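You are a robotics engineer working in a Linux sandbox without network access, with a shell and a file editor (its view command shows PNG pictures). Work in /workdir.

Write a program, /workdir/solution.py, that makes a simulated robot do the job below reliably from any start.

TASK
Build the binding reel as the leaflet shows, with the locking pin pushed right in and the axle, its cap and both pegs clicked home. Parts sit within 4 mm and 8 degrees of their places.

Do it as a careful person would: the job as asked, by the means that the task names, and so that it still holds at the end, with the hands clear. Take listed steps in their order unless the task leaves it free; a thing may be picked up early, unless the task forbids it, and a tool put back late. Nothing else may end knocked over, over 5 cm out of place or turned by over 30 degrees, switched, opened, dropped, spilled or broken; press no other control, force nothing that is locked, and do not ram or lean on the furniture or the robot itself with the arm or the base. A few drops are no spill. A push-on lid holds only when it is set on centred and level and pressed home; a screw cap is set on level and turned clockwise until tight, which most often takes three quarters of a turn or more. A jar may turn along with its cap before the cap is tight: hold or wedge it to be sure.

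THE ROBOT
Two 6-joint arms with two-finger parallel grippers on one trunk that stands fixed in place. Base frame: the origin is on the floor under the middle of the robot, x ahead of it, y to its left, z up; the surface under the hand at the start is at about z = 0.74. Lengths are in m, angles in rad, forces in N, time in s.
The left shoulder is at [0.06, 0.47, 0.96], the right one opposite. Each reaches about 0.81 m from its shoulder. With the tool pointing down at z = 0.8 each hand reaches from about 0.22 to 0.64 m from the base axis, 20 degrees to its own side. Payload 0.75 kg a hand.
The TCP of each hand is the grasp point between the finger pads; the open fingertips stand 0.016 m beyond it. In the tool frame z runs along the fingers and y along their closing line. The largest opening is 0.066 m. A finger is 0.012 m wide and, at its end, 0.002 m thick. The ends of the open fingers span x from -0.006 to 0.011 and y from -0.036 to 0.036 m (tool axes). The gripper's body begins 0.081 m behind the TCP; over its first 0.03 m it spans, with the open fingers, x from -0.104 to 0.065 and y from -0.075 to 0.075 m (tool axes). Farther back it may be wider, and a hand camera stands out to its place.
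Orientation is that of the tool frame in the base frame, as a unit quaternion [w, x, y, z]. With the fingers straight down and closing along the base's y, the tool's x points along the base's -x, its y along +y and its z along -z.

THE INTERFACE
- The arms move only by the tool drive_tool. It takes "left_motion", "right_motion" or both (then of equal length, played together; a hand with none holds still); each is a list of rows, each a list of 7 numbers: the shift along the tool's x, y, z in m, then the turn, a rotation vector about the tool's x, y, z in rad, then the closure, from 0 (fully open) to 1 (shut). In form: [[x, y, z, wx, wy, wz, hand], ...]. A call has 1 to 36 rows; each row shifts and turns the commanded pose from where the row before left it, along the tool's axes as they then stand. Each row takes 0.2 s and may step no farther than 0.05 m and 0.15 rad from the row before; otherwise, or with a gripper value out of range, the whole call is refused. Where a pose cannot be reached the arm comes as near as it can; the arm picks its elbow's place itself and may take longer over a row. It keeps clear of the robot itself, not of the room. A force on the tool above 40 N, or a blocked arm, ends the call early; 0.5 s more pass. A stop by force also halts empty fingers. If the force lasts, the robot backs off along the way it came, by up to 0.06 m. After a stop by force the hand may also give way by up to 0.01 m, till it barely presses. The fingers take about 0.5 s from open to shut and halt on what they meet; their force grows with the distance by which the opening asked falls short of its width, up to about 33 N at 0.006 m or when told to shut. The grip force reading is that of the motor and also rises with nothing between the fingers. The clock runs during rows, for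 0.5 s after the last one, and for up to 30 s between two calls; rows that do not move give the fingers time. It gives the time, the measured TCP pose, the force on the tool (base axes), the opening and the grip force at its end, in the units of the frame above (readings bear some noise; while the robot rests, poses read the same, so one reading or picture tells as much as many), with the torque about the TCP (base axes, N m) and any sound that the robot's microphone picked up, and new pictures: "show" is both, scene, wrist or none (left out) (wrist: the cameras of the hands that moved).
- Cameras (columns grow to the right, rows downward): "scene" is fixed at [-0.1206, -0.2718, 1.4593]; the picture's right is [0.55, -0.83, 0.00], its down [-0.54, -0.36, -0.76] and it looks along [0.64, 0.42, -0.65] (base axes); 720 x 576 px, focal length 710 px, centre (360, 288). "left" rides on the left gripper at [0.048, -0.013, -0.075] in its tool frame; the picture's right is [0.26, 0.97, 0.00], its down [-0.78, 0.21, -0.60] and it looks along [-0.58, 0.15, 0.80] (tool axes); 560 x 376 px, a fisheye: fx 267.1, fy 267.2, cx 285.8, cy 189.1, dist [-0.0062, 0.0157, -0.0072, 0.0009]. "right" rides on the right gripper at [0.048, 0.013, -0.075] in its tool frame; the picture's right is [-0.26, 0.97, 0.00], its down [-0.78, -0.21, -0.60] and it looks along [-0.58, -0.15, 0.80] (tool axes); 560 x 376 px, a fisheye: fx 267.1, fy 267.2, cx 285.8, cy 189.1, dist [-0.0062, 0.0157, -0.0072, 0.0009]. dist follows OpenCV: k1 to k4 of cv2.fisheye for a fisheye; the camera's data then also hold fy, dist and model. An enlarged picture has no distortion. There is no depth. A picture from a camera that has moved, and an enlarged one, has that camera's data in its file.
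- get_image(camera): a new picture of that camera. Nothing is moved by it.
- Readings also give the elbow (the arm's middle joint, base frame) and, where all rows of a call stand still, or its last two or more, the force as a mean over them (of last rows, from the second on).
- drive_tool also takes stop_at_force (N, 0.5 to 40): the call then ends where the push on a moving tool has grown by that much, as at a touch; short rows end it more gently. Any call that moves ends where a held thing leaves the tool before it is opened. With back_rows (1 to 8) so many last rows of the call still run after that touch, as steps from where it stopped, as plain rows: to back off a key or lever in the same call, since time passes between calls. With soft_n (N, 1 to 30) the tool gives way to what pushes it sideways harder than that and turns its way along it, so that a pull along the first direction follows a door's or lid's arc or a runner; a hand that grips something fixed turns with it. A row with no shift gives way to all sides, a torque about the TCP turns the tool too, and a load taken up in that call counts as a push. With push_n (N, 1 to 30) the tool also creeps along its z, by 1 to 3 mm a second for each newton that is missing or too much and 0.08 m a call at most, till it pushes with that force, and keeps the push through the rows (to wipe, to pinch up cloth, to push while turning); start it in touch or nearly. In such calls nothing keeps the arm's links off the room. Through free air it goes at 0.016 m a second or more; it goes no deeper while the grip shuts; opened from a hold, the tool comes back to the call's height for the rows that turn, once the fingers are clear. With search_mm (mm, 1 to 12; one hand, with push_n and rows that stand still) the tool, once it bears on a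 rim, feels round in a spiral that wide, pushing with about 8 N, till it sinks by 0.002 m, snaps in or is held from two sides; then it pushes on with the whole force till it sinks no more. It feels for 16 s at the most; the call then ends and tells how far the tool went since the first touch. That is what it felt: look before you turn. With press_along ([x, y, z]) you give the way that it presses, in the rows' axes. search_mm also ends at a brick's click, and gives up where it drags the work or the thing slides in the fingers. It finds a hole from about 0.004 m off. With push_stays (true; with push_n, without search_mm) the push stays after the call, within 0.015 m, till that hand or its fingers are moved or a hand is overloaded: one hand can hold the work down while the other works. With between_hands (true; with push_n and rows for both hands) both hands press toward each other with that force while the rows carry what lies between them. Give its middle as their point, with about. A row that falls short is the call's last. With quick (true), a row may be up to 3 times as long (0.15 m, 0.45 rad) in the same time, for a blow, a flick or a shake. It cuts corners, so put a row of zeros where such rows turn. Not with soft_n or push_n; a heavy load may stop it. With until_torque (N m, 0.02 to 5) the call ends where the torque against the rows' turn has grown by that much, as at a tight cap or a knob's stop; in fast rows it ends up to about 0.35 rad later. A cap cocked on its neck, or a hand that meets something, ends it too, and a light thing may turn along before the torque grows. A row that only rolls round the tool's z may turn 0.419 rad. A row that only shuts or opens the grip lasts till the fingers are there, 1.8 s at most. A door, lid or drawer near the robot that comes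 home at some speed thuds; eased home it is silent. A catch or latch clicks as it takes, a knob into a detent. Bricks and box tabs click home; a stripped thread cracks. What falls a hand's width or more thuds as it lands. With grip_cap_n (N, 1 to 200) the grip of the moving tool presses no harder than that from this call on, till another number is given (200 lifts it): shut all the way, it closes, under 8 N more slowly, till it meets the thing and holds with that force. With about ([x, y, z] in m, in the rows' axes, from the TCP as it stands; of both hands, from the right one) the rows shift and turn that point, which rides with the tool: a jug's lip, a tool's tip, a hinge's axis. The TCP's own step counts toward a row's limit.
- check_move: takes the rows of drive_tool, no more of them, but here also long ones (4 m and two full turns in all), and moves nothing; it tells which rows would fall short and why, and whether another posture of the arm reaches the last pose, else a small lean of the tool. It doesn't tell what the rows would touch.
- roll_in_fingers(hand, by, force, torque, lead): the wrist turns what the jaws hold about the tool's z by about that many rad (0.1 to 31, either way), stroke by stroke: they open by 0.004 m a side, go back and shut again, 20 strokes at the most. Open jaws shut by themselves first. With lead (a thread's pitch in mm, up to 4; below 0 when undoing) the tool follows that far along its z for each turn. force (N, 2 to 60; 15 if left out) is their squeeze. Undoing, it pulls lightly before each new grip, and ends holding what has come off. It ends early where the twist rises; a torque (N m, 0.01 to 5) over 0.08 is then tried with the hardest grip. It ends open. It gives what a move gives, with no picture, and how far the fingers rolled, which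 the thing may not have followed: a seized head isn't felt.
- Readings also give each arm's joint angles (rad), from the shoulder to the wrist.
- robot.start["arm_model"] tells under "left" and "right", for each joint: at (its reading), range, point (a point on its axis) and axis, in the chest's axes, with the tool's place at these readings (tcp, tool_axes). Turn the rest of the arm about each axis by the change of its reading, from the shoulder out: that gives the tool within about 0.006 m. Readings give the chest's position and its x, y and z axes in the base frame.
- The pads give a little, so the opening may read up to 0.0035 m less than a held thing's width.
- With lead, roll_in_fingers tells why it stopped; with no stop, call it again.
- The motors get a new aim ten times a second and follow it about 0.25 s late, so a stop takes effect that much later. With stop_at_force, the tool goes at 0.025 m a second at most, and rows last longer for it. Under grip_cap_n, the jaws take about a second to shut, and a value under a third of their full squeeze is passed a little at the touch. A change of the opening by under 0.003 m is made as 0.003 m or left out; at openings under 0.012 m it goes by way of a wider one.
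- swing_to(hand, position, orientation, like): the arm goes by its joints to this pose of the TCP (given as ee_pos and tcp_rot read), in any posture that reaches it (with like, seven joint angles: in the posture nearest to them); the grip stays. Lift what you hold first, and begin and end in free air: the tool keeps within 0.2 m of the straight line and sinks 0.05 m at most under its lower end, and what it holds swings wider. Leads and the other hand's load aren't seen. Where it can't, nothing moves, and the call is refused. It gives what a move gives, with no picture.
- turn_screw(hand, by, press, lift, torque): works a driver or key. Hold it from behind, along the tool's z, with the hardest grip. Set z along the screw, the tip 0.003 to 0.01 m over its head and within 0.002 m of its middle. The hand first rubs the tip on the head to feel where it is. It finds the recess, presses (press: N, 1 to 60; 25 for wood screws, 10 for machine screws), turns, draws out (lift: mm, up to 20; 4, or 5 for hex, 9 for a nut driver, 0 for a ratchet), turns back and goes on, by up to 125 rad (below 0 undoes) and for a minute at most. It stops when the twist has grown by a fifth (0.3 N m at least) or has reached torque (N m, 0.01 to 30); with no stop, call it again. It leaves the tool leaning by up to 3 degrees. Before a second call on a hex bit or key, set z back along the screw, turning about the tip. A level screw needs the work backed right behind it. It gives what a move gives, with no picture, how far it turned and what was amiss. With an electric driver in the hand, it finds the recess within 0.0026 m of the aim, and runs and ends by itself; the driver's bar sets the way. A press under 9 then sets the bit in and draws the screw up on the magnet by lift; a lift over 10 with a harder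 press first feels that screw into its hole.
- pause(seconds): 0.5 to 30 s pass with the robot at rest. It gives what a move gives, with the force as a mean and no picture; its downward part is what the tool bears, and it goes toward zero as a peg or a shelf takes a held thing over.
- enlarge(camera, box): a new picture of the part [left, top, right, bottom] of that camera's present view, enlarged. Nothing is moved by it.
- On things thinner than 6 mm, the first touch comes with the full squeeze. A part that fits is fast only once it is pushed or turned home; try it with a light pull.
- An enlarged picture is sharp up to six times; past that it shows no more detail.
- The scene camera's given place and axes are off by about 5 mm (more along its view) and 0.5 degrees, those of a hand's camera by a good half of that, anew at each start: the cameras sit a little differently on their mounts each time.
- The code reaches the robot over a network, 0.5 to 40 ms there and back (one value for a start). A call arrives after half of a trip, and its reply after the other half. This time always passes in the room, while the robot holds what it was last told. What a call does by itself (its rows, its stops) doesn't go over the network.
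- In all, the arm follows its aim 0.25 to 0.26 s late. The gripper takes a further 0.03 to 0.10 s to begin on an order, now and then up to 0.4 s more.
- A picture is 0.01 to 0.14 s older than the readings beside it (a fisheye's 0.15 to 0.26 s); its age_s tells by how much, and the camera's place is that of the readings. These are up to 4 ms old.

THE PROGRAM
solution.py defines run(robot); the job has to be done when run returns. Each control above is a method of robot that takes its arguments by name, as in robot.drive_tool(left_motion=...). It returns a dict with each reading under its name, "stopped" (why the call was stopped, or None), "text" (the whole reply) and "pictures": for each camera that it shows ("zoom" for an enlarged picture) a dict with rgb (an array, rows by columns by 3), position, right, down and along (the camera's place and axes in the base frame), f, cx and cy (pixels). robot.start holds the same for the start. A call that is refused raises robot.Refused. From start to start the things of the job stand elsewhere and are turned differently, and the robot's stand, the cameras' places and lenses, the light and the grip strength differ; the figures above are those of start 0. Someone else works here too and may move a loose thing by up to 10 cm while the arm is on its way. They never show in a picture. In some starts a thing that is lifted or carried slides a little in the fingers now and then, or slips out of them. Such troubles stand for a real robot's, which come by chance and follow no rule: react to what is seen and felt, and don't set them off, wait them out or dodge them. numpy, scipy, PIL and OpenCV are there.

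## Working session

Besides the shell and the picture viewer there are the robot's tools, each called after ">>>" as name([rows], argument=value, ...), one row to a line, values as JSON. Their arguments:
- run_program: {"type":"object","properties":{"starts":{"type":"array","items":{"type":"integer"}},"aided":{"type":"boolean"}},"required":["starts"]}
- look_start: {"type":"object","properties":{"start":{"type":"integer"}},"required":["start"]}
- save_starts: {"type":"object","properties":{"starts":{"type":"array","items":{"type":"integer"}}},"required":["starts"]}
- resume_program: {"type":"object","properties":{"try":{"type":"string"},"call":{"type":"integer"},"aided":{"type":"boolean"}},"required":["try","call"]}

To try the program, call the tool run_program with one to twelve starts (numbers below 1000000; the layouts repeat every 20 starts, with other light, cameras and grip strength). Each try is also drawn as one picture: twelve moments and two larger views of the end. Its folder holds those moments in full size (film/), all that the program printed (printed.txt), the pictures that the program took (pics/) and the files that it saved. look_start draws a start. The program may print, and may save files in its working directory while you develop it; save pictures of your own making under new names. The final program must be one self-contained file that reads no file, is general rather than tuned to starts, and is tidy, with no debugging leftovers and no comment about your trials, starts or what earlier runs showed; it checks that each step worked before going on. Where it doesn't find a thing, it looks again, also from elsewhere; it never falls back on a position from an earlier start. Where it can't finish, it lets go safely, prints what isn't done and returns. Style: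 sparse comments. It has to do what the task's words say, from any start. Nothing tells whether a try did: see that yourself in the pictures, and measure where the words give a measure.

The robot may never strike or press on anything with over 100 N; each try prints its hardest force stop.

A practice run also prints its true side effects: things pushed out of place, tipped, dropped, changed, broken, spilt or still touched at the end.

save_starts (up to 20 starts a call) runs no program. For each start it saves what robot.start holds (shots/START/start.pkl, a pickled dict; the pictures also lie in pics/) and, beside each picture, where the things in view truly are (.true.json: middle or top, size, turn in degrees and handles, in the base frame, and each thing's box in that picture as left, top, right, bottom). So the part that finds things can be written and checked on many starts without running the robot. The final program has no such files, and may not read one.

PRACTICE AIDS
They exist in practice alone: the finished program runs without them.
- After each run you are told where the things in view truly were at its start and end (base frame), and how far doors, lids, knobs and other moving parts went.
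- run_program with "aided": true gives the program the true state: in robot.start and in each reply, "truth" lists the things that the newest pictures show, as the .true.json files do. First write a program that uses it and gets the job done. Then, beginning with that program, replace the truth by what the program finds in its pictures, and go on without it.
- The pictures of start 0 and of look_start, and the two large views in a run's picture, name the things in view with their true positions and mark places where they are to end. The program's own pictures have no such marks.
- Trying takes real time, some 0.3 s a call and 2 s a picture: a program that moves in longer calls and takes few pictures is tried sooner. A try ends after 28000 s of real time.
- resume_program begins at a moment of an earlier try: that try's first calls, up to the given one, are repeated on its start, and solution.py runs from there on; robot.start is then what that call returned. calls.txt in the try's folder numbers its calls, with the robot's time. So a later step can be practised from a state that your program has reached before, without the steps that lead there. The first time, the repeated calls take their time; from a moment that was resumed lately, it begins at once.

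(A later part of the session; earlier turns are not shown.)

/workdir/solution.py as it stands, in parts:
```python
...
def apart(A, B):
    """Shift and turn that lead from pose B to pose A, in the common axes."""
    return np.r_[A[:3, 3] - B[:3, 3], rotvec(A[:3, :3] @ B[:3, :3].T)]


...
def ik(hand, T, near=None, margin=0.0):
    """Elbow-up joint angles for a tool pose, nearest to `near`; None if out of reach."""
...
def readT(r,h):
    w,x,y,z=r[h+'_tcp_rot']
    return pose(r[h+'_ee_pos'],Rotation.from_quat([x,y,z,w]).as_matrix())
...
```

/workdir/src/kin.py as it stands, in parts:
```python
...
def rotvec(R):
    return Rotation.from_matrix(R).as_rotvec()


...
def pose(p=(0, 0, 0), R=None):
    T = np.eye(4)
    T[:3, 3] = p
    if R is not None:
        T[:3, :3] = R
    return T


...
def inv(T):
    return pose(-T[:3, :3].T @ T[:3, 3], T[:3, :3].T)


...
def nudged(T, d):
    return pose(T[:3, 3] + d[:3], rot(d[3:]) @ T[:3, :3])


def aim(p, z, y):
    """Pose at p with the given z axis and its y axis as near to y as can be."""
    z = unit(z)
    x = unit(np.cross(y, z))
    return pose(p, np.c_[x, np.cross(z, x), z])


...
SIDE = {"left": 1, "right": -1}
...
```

```bash
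cd /workdir; ls runs/004_start3; head -c 300 runs/004_start3/printed.txt; echo; python3 -c "
exec(open('solution.py').read())
np.set_printoptions(suppress=True,linewidth=200,precision=1)
L=pickle.load(open('runs/004_start3/log.pkl','rb'))
H=L[0][1]
for i,(tag,C,r) in enumerate(L[:165]):
    if i>4 and i%2: continue
    T=readT(r,'left'); qc=ik('left',C); q=np.delete(r['left_joint angles'],2)
    print(tag,(apart(C,H)*1000)[int(tag[2])] .round(1) if tag[:2]=='ax' else '', apart(T,H)*1000,(q-qc)*1000, r['left_contact_force'])
"
```

```text
calls.txt
film
film.png
log.pkl
pics
printed.txt
solution.py
/workdir/runs/004_start3 True
[{'name': 'reel base', 'centre': [0.545, 0.229, 0.766], 'size': [0.26, 0.17, 0.052], 'yaw': 104.0, 'tilt': 0, 'foot_top_z': [0.74, 0.792]}, {'name': 'reel post', 'centre': [0.577, 0.607, 0.808], 'size': [0.12, 0.04, 0.024], 'yaw': -101.0, 'tilt': 90, 'foot_top_z': [0.74
go  [ 1.3  0.7  5.  -4.  -2.   2. ] [-3.  -4.4 -9.1  3.  11.8 -5. ] [0.4, 0.6, 0.7]
wait  [ 1.5  0.6  4.4 -4.  -2.   2. ] [-5.  -4.4 -9.1  3.   9.8 -5. ] [0.2, -0.8, 1.0]
wait  [ 1.5  0.6  4.2 -4.   0.   2. ] [-5.  -2.4 -9.1  3.   9.8 -5. ] [-1.2, -0.7, 1.6]
wait  [ 1.4  0.7  4.1 -4.   0.   2. ] [-5.  -2.4 -9.1  3.   9.8 -5. ] [-0.2, 0.1, 0.9]
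ax0 1.0 [ 1.2  0.5  3.1 -2.   2.   2. ] [-3.7 -3.9 -5.1  3.   8.4 -3.7] [-2.1, 1.3, 0.1]
ax0 3.0 [1.8 0.8 2.  0.  2.  0. ] [-1.1 -7.1  3.   2.   5.5 -1.1] [-0.3, 1.6, 0.1]
ax0 5.0 [2.8 0.1 1.  0.  2.  0. ] [ 1.5 -7.3  7.1  2.   2.6  1.5] [-3.7, 1.9, 0.2]
ax0 7.0 [ 5.5 -1.6  2.  -2.  -2.   0. ] [ 4.  -5.5  0.2  0.   3.7  4. ] [-2.9, 1.8, -0.3]
ax0 9.0 [ 6.7  0.2  1.9 -2.  -2.   2. ] [ 1.5 -8.7  8.5  0.   0.7  3.5] [-3.5, 1.1, -0.4]
ax0 9.0 [ 8.1 -0.2  0.6  0.   0.   2. ] [ 1.5 -3.7  2.5  0.   0.7  1.5] [-0.9, 0.0, 0.1]
ax0 7.0 [ 8.1 -0.2  0.5  0.   0.   2. ] [-1.   1.5 -5.8  0.   3.7 -1. ] [0.7, -0.1, 0.2]
ax0 5.0 [ 7.8 -0.3  0.4  0.   0.   2. ] [ -3.5   6.7 -13.9   0.    6.6  -3.5] [2.2, 0.0, 0.8]
ax0 3.0 [ 4.6 -0.5 -1.5  4.   6.   2. ] [ -1.1  11.9 -13.    0.    9.5  -1.1] [3.1, -1.4, 0.1]
ax0 1.0 [ 2.5  0.5 -4.8  8.  10.   2. ] [-3.7 17.1 -9.1  0.   5.4 -1.7] [3.3, -1.9, 0.1]
ax0 -1.0 [ 0.   1.  -6.9 10.  14.   2. ] [-2.3 21.2 -6.   0.   4.3 -2.3] [4.7, -3.0, 0.8]
ax0 -3.0 [-2.8  0.1 -6.2 10.  14.   2. ] [ 0.1 17.3 -5.   0.   6.1  0.1] [4.3, -3.5, 0.5]
ax0 -5.0 [-4.8  0.3 -5.8  8.  12.   2. ] [-0.6 17.4 -6.9  0.   4.9 -0.6] [4.6, -1.8, -0.2]
ax0 -7.0 [-6.4 -0.2 -6.4 10.  14.   0. ] [-0.2 18.5 -7.7  0.   5.6 -0.2] [3.6, -2.5, -0.1]
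ax0 -9.0 [-8.4  0.8 -6.  10.  14.   0. ] [-2.9 18.5 -6.4  0.   7.3 -2.9] [4.1, -2.4, -0.6]
ax0 -9.0 [-9.2  0.5 -6.2 10.  14.   0. ] [-0.9 16.5 -4.4  0.   5.3 -0.9] [4.2, -3.3, -0.3]
ax0 -7.0 [-9.2  0.5 -6.  10.  14.   0. ] [ 1.8 11.5  3.3  0.   2.6  1.8] [0.6, 0.1, -1.5]
ax0 -5.0 [-8.6  0.  -5.2  8.  12.   0. ] [ 4.4  6.4  9.1  0.  -0.1  4.4] [-1.9, 0.5, -1.5]
ax0 -3.0 [-6.  -0.1 -2.3  6.   8.   2. ] [5.1 1.3 7.  0.  0.1 5.1] [-1.0, 1.1, -1.6]
ax0 -1.0 [-3.6 -0.3 -0.5  2.   2.   2. ] [ 4.7 -3.8  8.   0.  -0.7  4.7] [-2.5, 1.8, -0.9]
ax1 1.0 [-1.9  0.6  0.6  0.   0.   2. ] [ 3.9 -4.6  5.2  0.  -1.2  3.9] [-2.8, 1.8, -1.5]
ax1 3.0 [-1.1  1.6  0.5  0.   0.   2. ] [ 4.7 -1.1 -0.3  0.   2.8  5.7] [-0.5, 0.0, 0.6]
ax1 5.0 [-0.1  3.1  0.2  0.   0.   2. ] [ 4.4  2.5 -5.8  0.   4.7  4.4] [2.4, -1.2, -0.4]
ax1 7.0 [-0.4  5.2 -0.9  4.   4.   2. ] [ 5.3  5.9 -6.2  0.   4.6  5.3] [1.7, -2.1, 1.1]
ax1 9.0 [ 0.6  7.  -0.9  4.   4.   2. ] [  3.1   9.4 -11.5   0.    6.5   3.1] [1.9, -1.0, -0.3]
ax1 9.0 [-0.5  8.7 -3.   6.   8.   2. ] [ 2.1  9.4 -4.5  0.   4.5  2.1] [1.3, -0.7, 0.8]
ax1 7.0 [-0.4  8.7 -2.9  6.   8.   2. ] [-1.7  5.9  0.8  0.   2.6 -1.7] [-1.0, 0.9, 0.4]
ax1 5.0 [-0.5  7.1 -2.1  4.   6.   0. ] [-2.6  2.5  3.2  0.   0.7 -4.6] [-0.3, 1.2, -0.2]
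ax1 3.0 [-0.6  4.2 -0.4  2.   2.   0. ] [-1.3 -1.1  3.7  0.  -1.2 -1.3] [-2.7, 1.5, -0.5]
ax1 1.0 [ 0.1  2.4  1.1  0.  -2.   2. ] [-3.1 -4.6  4.2  0.   0.8 -3.1] [-2.7, 2.2, -1.2]
ax1 -1.0 [-0.1 -0.1  1.2  0.  -2.   0. ] [-1.9 -4.2  2.7  0.   0.9 -1.9] [-3.2, 2.0, -0.9]
ax1 -3.0 [ 0.2 -2.2  1.7  0.  -2.   2. ] [-1.6 -4.8  1.3  0.   1.8 -1.6] [-3.6, 1.7, -0.6]
ax1 -5.0 [ 0.1 -3.6  1.9  0.  -2.   0. ] [-2.3 -6.4  3.   0.   1.8 -3.3] [-3.8, 2.0, 0.0]
ax1 -7.0 [ 0.  -5.9  0.6  0.  -2.   0. ] [-2.  -3.   1.7  0.   1.8 -2. ] [-3.2, 2.1, -0.6]
ax1 -9.0 [-0.1 -8.2  1.8  0.  -2.   0. ] [-0.7 -4.7  0.4  0.   2.7 -0.7] [-2.6, 1.6, -0.4]
ax1 -9.0 [ 0.  -8.3  1.9  0.  -2.   0. ] [-0.7 -3.7  0.4  0.   2.7 -0.7] [-3.2, 1.4, 0.0]
ax1 -7.0 [ 0.  -8.3  1.7  0.  -2.   0. ] [ 3.  -0.  -5.3  0.   4.8  3. ] [0.8, -0.3, 0.7]
ax1 -5.0 [-0.5 -6.7  0.   2.   2.   2. ] [ 4.7  3.6 -6.   0.   4.8  4.7] [2.0, -1.4, 1.6]
ax1 -3.0 [-0.1 -4.1 -1.1  6.   4.   2. ] [ 3.4  7.2 -7.7  0.   6.8  3.4] [3.7, -1.9, 0.1]
ax1 -1.0 [-1.2 -3.  -3.   6.   8.   2. ] [ 5.1  9.8 -4.3  0.   5.9  5.1] [2.6, -1.9, -0.3]
ax2 1.0 [-1.2 -1.4 -4.   6.  10.   2. ] [ 4.  12.8 -2.3  0.  -0.1  6. ] [2.9, -2.3, -0.4]
ax2 3.0 [-1.5 -1.1 -3.9  8.  10.   2. ] [ 4.  15.   3.3  0.  -3.9  6. ] [1.7, -1.6, -1.4]
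ax2 5.0 [-2.9 -0.1 -3.6 12.  16.   2. ] [ 4.  17.2  4.9  0.  -0.8  6. ] [0.8, 0.1, -2.9]
ax2 7.0 [-2.4 -0.1 -2.2 12.  16.   2. ] [ 4.  17.4  5.6  0.  -1.6  6. ] [0.3, 0.9, -2.1]
ax2 9.0 [-2.2 -0.6  0.  12.  16.   2. ] [ 4.  19.6  3.4  0.  -0.5  6. ] [-0.4, -0.9, -2.8]
ax2 9.0 [-2.1 -0.2  0.5 14.  18.   2. ] [ 4.  17.6  2.4  0.   1.5  4. ] [1.2, -0.8, -2.2]
ax2 7.0 [-1.6  0.1  0.9 12.  16.   2. ] [ 2.  15.4 -1.4  0.   7.4  4. ] [1.0, -1.2, -1.2]
ax2 5.0 [-0.8 -0.3  1.1 10.  12.   2. ] [ 2.  13.2 -5.1  0.   9.2  4. ] [1.4, -1.1, -0.6]
ax2 3.0 [-0.3 -0.6  0.2  8.   8.   2. ] [ 2.   9.  -5.7  0.   5.1  4. ] [2.4, -1.9, -0.2]
ax2 1.0 [ 0.2 -0.8 -0.4  6.   4.   2. ] [ 2.   6.8 -5.3 -2.   5.9  4. ] [1.9, -1.0, 1.0]
ax2 -1.0 [ 0.7 -1.2 -0.5  2.   2.   2. ] [ 2.   4.5 -8.8 -2.   7.8  4. ] [1.2, -0.9, 0.5]
ax2 -3.0 [ 0.4 -1.1 -2.2  2.  -0.   2. ] [ 2.   2.2 -7.3 -2.   6.6  4. ] [2.0, -0.8, 0.5]
ax2 -5.0 [ 0.7 -1.2 -2.6  0.  -2.   2. ] [ 2.  -0.2 -8.8 -2.   7.4  4. ] [1.5, -1.4, 0.6]
ax2 -7.0 [ 0.2 -0.6 -4.1  0.  -2.   2. ] [ 2.  -2.6 -7.2 -2.   8.2  4. ] [0.3, -1.1, 1.3]
ax2 -9.0 [ 1.1 -1.3 -4.3 -2.  -6.   2. ] [ 2.  -5.  -8.5 -2.   9.   4. ] [-0.6, -0.4, 1.2]
ax2 -9.0 [ 0.3 -1.  -5.5 -2.  -6.   2. ] [ 2.  -5.  -5.5 -2.   5.   4. ] [0.4, -1.0, 1.7]
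ax2 -7.0 [ 0.1 -0.9 -5.6 -2.  -4.   2. ] [ 2.  -2.6 -2.2 -2.   1.2  4. ] [-0.9, 1.0, -0.6]
ax2 -5.0 [-0.7 -0.2 -5.7  2.   2.   2. ] [ 2.   1.8  1.2 -2.   2.4  2. ] [-1.8, 0.8, 0.1]
ax2 -3.0 [-1.2  0.1 -5.2  6.   6.   2. ] [ 2.   4.2  2.7 -2.   1.6  2. ] [-2.2, 1.6, -0.7]
ax2 -1.0 [-1.4  0.6 -4.9  8.   6.   2. ] [ 2.   6.5  5.2 -2.  -1.2  2. ] [-2.1, 0.7, -1.9]
ax3 4.0 [-1.8  0.7 -4.4  8.   8.   2. ] [ 0.5  4.2  7.2  1.5 -3.2 -0.7] [-1.0, 1.0, -1.6]
ax3 12.0 [-1.2  0.8 -2.  10.   8.   2. ] [-2.5  1.3  2.6  7.4  0.6 -4. ] [-2.3, 1.2, -0.9]
ax3 20.0 [-0.8  1.  -1.6 20.   4.   2. ] [-1.4 -1.6  5.   3.3 -3.6 -2.2] [-1.6, 1.3, -0.3]
ax3 28.0 [-1.4  1.3 -0.8 24.   6.   0. ] [-3.4 -4.5  8.5  7.1 -0.9 -5.4] [-3.3, 1.9, -1.1]
ax3 36.0 [-1.   0.2  1.8 30.   4.   0. ] [-2.3 -5.5 -0.   7.9  4.9 -7.4] [-3.8, 2.4, 0.0]
ax3 36.0 [-0.9  0.2  1.8 30.   4.   0. ] [-2.3 -3.5 -0.   7.9  4.9 -7.4] [-1.8, 1.2, -0.1]
ax3 28.0 [-0.5  0.2  1.7 32.   2.   0. ] [ 0.6 -0.5 -4.5 -1.9  9.1 -0.4] [-1.5, 0.6, 0.5]
ax3 20.0 [-0.2 -1.1  0.4 22.   0.   0. ] [ 3.6  2.4 -5.  -1.7  5.4  2.8] [1.0, 0.5, 0.5]
ax3 12.0 [-0.5 -1.4 -0.7 18.   0.   0. ] [ 4.5  5.3 -4.4 -3.6  4.6  5. ] [2.0, -2.5, 0.7]
ax3 4.0 [-0.5 -2.2 -0.8 12.   2.   0. ] [ 7.5  8.2 -8.8 -5.5  6.8  6.3] [1.3, -1.3, 0.3]
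ax3 -4.0 [-0.8 -1.3 -3.   4.   8.  -2. ] [ 3.5  9.  -6.3 -1.5  5.9  2.7] [3.7, -2.5, 0.3]
ax3 -12.0 [ 0.1 -1.5 -3.3 -6.   8.  -2. ] [ 3.5 11.9 -6.7 -0.6  5.   1.2] [3.0, -1.7, 0.2]
ax3 -20.0 [ -0.3  -1.3  -5.3 -14.   10.   -2. ] [ 2.5 14.6 -4.1  1.3  1.1 -0.2] [3.5, -2.5, -0.6]
ax3 -28.0 [ -0.1  -0.6  -5.2 -20.   14.   -2. ] [ 0.6 17.4 -7.5  1.1  7.1 -2.6] [2.1, -2.2, -1.5]
ax3 -36.0 [ -0.1  -0.6  -5.  -20.   14.   -2. ] [  3.6  18.1 -11.9  -4.1  13.1   3.2] [3.5, -2.7, -1.1]
ax3 -36.0 [  0.   -1.1  -4.8 -28.   16.   -0. ] [ -0.4  18.1 -11.9   2.9  11.1  -2.8] [3.3, -3.3, -0.5]
ax3 -28.0 [  0.4   0.4  -5.7 -22.   10.   -0. ] [-3.4 15.4 -2.5  1.1  0.1 -2.6] [3.9, -2.0, -0.7]
ax3 -20.0 [  0.3   0.4  -5.6 -22.   10.   -0. ] [-4.5 11.6  1.9  8.3 -5.9 -8.2] [3.4, -1.2, -0.7]
ax3 -12.0 [ -1.    1.3  -5.4 -10.   12.   -0. ] [-3.5  8.9  5.3  5.4 -1.  -5.8] [-0.4, 0.2, -1.5]
ax3 -4.0 [-0.5  1.5 -4.4 -4.   8.  -0. ] [-3.5  6.   5.7  3.5 -4.1 -5.3] [-0.2, 0.2, -1.3]
ax4 4.0 [-0.3  0.8 -1.1 -0.   8.   2. ] [-1.9  2.6  1.1  2.6  0.4 -3.1] [-2.4, 1.2, -0.6]
```

```bash
cd /workdir; cat > exp/common.py <<'EOF'
import pickle, os, time
def readT(r,h):
    w,x,y,z=r[h+'_tcp_rot']
    return pose(r[h+'_ee_pos'],Rotation.from_quat([x,y,z,w]).as_matrix())
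def rows_between(A,B,g,step=0.04,turn=0.12):
    d=apart(B,A); n=int(max(1,np.ceil(np.linalg.norm(d[:3])/step),np.ceil(np.linalg.norm(d[3:])/turn)))
    out=[];P=A
    for i in range(1,n+1):
        Q=nudged(A,d*i/n); D=inv(P)@Q
        out.append([*map(float,D[:3,3]),*map(float,rotvec(D[:3,:3])),g]);P=Q
    return out
class Rig:
    def __init__(s,robot):
        s.robot=robot; s.C={h:readT(robot.start,h) for h in SIDE}; s.g={h:0. for h in SIDE}; s.log=[]; s.r=robot.start
    def go(s,h,T,tag='',g=None,extra=0,step=0.04,**kw):
        if g is not None: s.g[h]=g
        rows=rows_between(s.C[h],T,s.g[h],step)+[[0]*6+[s.g[h]]]*extra
        for i in range(0,len(rows),36):
            r=s.robot.drive_tool(**{h+'_motion':rows[i:i+36]},**kw)
        s.C[h]=T; s.r=r
        s.log.append((tag,h,T.copy(),r)); return r
    def pic(s,cam,tag='',box=None):
        r=s.robot.get_image(camera=cam) if box is None else s.robot.enlarge(camera=cam,box=[int(b) for b in box])
        s.log.append((tag,cam,s.r,r)); return r
    def save(s): pickle.dump(s.log,open('log.pkl','wb'))
EOF
cat > exp/e2.py <<'EOF'
def run(robot):
    g=Rig(robot); t0=time.time()
    g.go('left',aim((0.47,0.2,0.88),-Z,Y),extra=2)
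    r=g.pic('left'); print(time.time()-t0, r['text'])
    for b in ([200,100,293,162],[140,60,420,248],[0,0,280,188],[280,188,560,376],[0,0,560,376],[250,100,290,200]):
        t0=time.time()
        r=g.pic('left',box=b); print(b,time.time()-t0,r['text'],{k:(v.shape if k=='rgb' else v) for k,v in r['pictures']['zoom'].items()})
    g.go('left',g.C['left'],g=1.0,extra=4)
    print(g.r['text'])
    r=g.pic('left'); print({k:(v.shape if k=='rgb' else v) for k,v in r['pictures']['left'].items()})
    r=g.pic('left',box=[200,80,340,174])
    g.go('left',g.C['left'],g=0.7,extra=4)
    print(g.r['left_finger_gap'])
    r=g.pic('left')
    r=g.pic('scene')
    g.save()
EOF
cat src/kin.py exp/common.py exp/e2.py > solution.py
```

```text
(no output)
```

>>> run_program(starts=[3])

```text
start 3: the program ran to its end; ended at 7 s after 14 calls; force stops 0; side effects: none; picture: runs/005_start3/film.png
truly, at the start (base frame, m): reel base middle [0.545, 0.229, 0.766], turned 104.0 degrees; reel post middle [0.577, 0.607, 0.808], turned -101.0 degrees; locking pin middle [0.431, 0.625, 0.757], turned -95.0 degrees; spacer middle [0.412, -0.056, 0.761], turned -163.0 degrees; plain disc middle [0.557, -0.028, 0.803], turned -166.0 degrees; binding roll middle [0.557, -0.095, 0.786], turned -163.0 degrees; crank disc middle [0.556, -0.176, 0.803], turned 90.0 degrees; guide bar middle [0.511, 0.492, 0.754], turned -95.0 degrees; reel axle middle [0.439, 0.521, 0.765], turned -96.0 degrees; axle cap middle [0.411, -0.138, 0.762], turned 93.0 degrees; guide peg middle [0.584, 0.516, 0.776], turned -95.0 degrees; guide peg middle [0.578, 0.456, 0.776], turned -95.0 degrees; green parts tray middle [0.482, -0.108, 0.755], turned -90.0 degrees
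truly, at the end (base frame, m): reel base middle [0.545, 0.229, 0.766], turned 104.0 degrees; reel post middle [0.577, 0.607, 0.808], turned -101.0 degrees; locking pin middle [0.431, 0.625, 0.757], turned -95.0 degrees; spacer middle [0.412, -0.056, 0.761], turned -163.0 degrees; plain disc middle [0.557, -0.028, 0.803], turned -166.0 degrees; binding roll middle [0.557, -0.095, 0.786], turned -163.0 degrees; crank disc middle [0.556, -0.176, 0.803], turned 90.0 degrees; guide bar middle [0.511, 0.492, 0.754], turned -95.0 degrees; reel axle middle [0.439, 0.521, 0.765], turned -96.0 degrees; axle cap middle [0.411, -0.138, 0.762], turned 93.0 degrees; guide peg middle [0.584, 0.516, 0.776], turned -95.0 degrees; guide peg middle [0.578, 0.456, 0.776], turned -95.0 degrees; green parts tray middle [0.482, -0.108, 0.755], turned -90.0 degrees; binding reel leaflet middle [0.827, 0.244, 0.873], turned -97.0 degrees; red parts tray middle [0.486, 0.545, 0.754], turned -95.0 degrees
8 times; it has an f, cx and cy of its own {'position': array([0.4211, 0.188 , 0.9563]), 'right': array([-0.2578,  0.9662,  0.0029]), 'down': array([0.7786, 0.206 , 0.5927]), 'along': array([ 0.5721,  0.1551, -0.8054]), 'f': 261.6, 'cx': 561.0, 'cy': 561.0, 'age_s': 0.235, 'rgb': (560, 560, 3)}
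[280, 188, 560, 376] 1.2721025943756104 0.97 times; it has an f, cx and cy of its own {'position': array([0.4212, 0.188 , 0.9563]), 'right': array([-0.2578,  0.9662,  0.0029]), 'down': array([0.7786, 0.206 , 0.5928]), 'along': array([ 0.5721,  0.1551, -0.8054]), 'f': 258.0, 'cx': 6.6, 'cy': 6.6, 'age_s': 0.228, 'rgb': (560, 560, 3)}
[0, 0, 560, 376] 1.238257884979248 0.49 times; it has an f, cx and cy of its own {'position': array([0.4212, 0.188 , 0.9563]), 'right': array([-0.2578,  0.9662,  0.0029]), 'down': array([0.7786, 0.206 , 0.5928]), 'along': array([ 0.5721,  0.1551, -0.8054]), 'f': 130.5, 'cx': 279.8, 'cy': 279.8, 'age_s': 0.211, 'rgb': (560, 560, 3)}
[250, 100, 290, 200] 1.108487844467163 5.38 times; it has an f, cx and cy of its own {'position': array([0.4212, 0.188 , 0.9563]), 'right': array([-0.2578,  0.9662,  0.0028]), 'down': array([0.7785, 0.206 , 0.5928]), 'along': array([ 0.5721,  0.155 , -0.8054]), 'f': 1436.7, 'cx': 368.6, 'cy': 500.9, 'age_s': 0.238, 'rgb': (560, 560, 3)}
t: 4.8
left_ee_pos: [0.4698, 0.2003, 0.8817]
left_tcp_rot: [0.0, 0.0, 1.0, -0.001]
left_contact_force: [-0.3, 0.6, -0.4]
left_mean force: [-1.95, 1.51, 0.31]
left_moment: [0.03, 0.07, -0.03]
left_finger_gap: 0.0
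left_grip_force: 22.9
left_joint angles: [0.581, 0.555, 0.0, 1.363, 0.002, 1.223, 0.581]
left_elbow: [0.2339, 0.355, 1.1841]
right_ee_pos: [0.2771, -0.0793, 1.0547]
right_tcp_rot: [-0.004, -0.002, 1.0, -0.007]
right_contact_force: [0.2, 0.1, -0.8]
right_mean force: [-0.25, -0.15, 0.01]
right_moment: [-0.04, -0.02, -0.01]
right_finger_gap: 0.0659
right_grip_force: 0.1
right_joint angles: [1.063, 0.321, 0.0, 1.154, 0.0, 1.681, 1.059]
right_elbow: [0.1339, -0.3379, 1.2261]
left joints allow a turn about the tool's z of: [3.491, -2.443]
chest position: [-0.0, 0.0001, 0.96]
chest axes: [[1.0, 0.0, 0.0], [0.0, 1.0, 0.0], [0.0, 0.0, 1.0]]
{'position': array([0.4222, 0.1876, 0.9565]), 'right': array([-0.2566,  0.9665, -0.002 ]), 'down': array([0.7761, 0.2073, 0.5955]), 'along': array([ 0.5759,  0.1513, -0.8033]), 'f': 267.1, 'cx': 285.8, 'cy': 189.1, 'fy': 267.2, 'dist': array([-0.0062,  0.0157, -0.0072,  0.0009]), 'model': 'fisheye', 'age_s': 0.219, 'rgb': (376, 560, 3)}
0.02
```

```bash
cd /workdir; head -c 1500 runs/005_start3/printed.txt; cat > tmp/mont.py <<'EOF'
import cv2,numpy as np,sys,glob
def mont(files,cols,out,size=None):
    ims=[cv2.imread(f) if isinstance(f,str) else f for f in files]
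    if size: ims=[cv2.resize(i,None,fx=size/i.shape[1],fy=size/i.shape[1],interpolation=cv2.INTER_AREA) for i in ims]
    h=max(i.shape[0] for i in ims); w=max(i.shape[1] for i in ims)
    rows=(len(ims)+cols-1)//cols
    o=np.zeros((rows*h,cols*w,3),np.uint8)
    for k,i in enumerate(ims): o[k//cols*h:k//cols*h+i.shape[0],k%cols*w:k%cols*w+i.shape[1]]=i
    cv2.imwrite(out,o)
if __name__=='__main__':
    mont(sys.argv[3:],int(sys.argv[1]),'/workdir/tmp/a.png',int(sys.argv[2]) or None)
EOF
python3 tmp/mont.py 4 0 $(ls runs/005_start3/pics/*.png | grep -v 000_ | head -10)
```

```text
4.714846134185791 taken
[200, 100, 293, 162] 1.2286148071289062 5.60 times; it has an f, cx and cy of its own {'position': array([0.4211, 0.188 , 0.9562]), 'right': array([-0.2578,  0.9662,  0.003 ]), 'down': array([0.7786, 0.2059, 0.5927]), 'along': array([ 0.572 ,  0.1551, -0.8054]), 'f': 1496.0, 'cx': 517.9, 'cy': 625.2, 'age_s': 0.205, 'rgb': (560, 560, 3)}
[140, 60, 420, 248] 1.3194468021392822 1.65 times; it has an f, cx and cy of its own {'position': array([0.4211, 0.188 , 0.9563]), 'right': array([-0.2578,  0.9662,  0.0029]), 'down': array([0.7786, 0.206 , 0.5927]), 'along': array([ 0.5721,  0.1551, -0.8054]), 'f': 440.4, 'cx': 294.2, 'cy': 355.0, 'age_s': 0.238, 'rgb': (560, 560, 3)}
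[0, 0, 280, 188] 1.234971523284912 0.98 times; it has an f, cx and cy of its own {'position': array([0.4211, 0.188 , 0.9563]), 'right': array([-0.2578,  0.9662,  0.0029]), 'down': array([0.7786, 0.206 , 0.5927]), 'along': array([ 0.5721,  0.1551, -0.8054]), 'f': 261.6, 'cx': 561.0, 'cy': 561.0, 'age_s': 0.235, 'rgb': (560, 560, 3)}
[280, 188, 560, 376] 1.2721025943756104 0.97 times; it has an f, cx and cy of its own {'position': array([0.4212, 0.188 , 0.9563]), 'right': array([-0.2578,  0.9662,  0.0029]), 'down': array([0.7786, 0.206 , 0.5928]), 'along': array([ 0.5721,  0.1551, -0.8054]), 'f': 258.0, 'cx': 6.6, 'cy': 6.6, 'age_s': 0.228, 'rgb': (560, 560, 3)}
[0, 0, 560, 376] 1.238257884979248 0.49 times; it has an f, cx and cy of its own {'position': array([0.4212, 0.188 , 0.9563]), 'r
```

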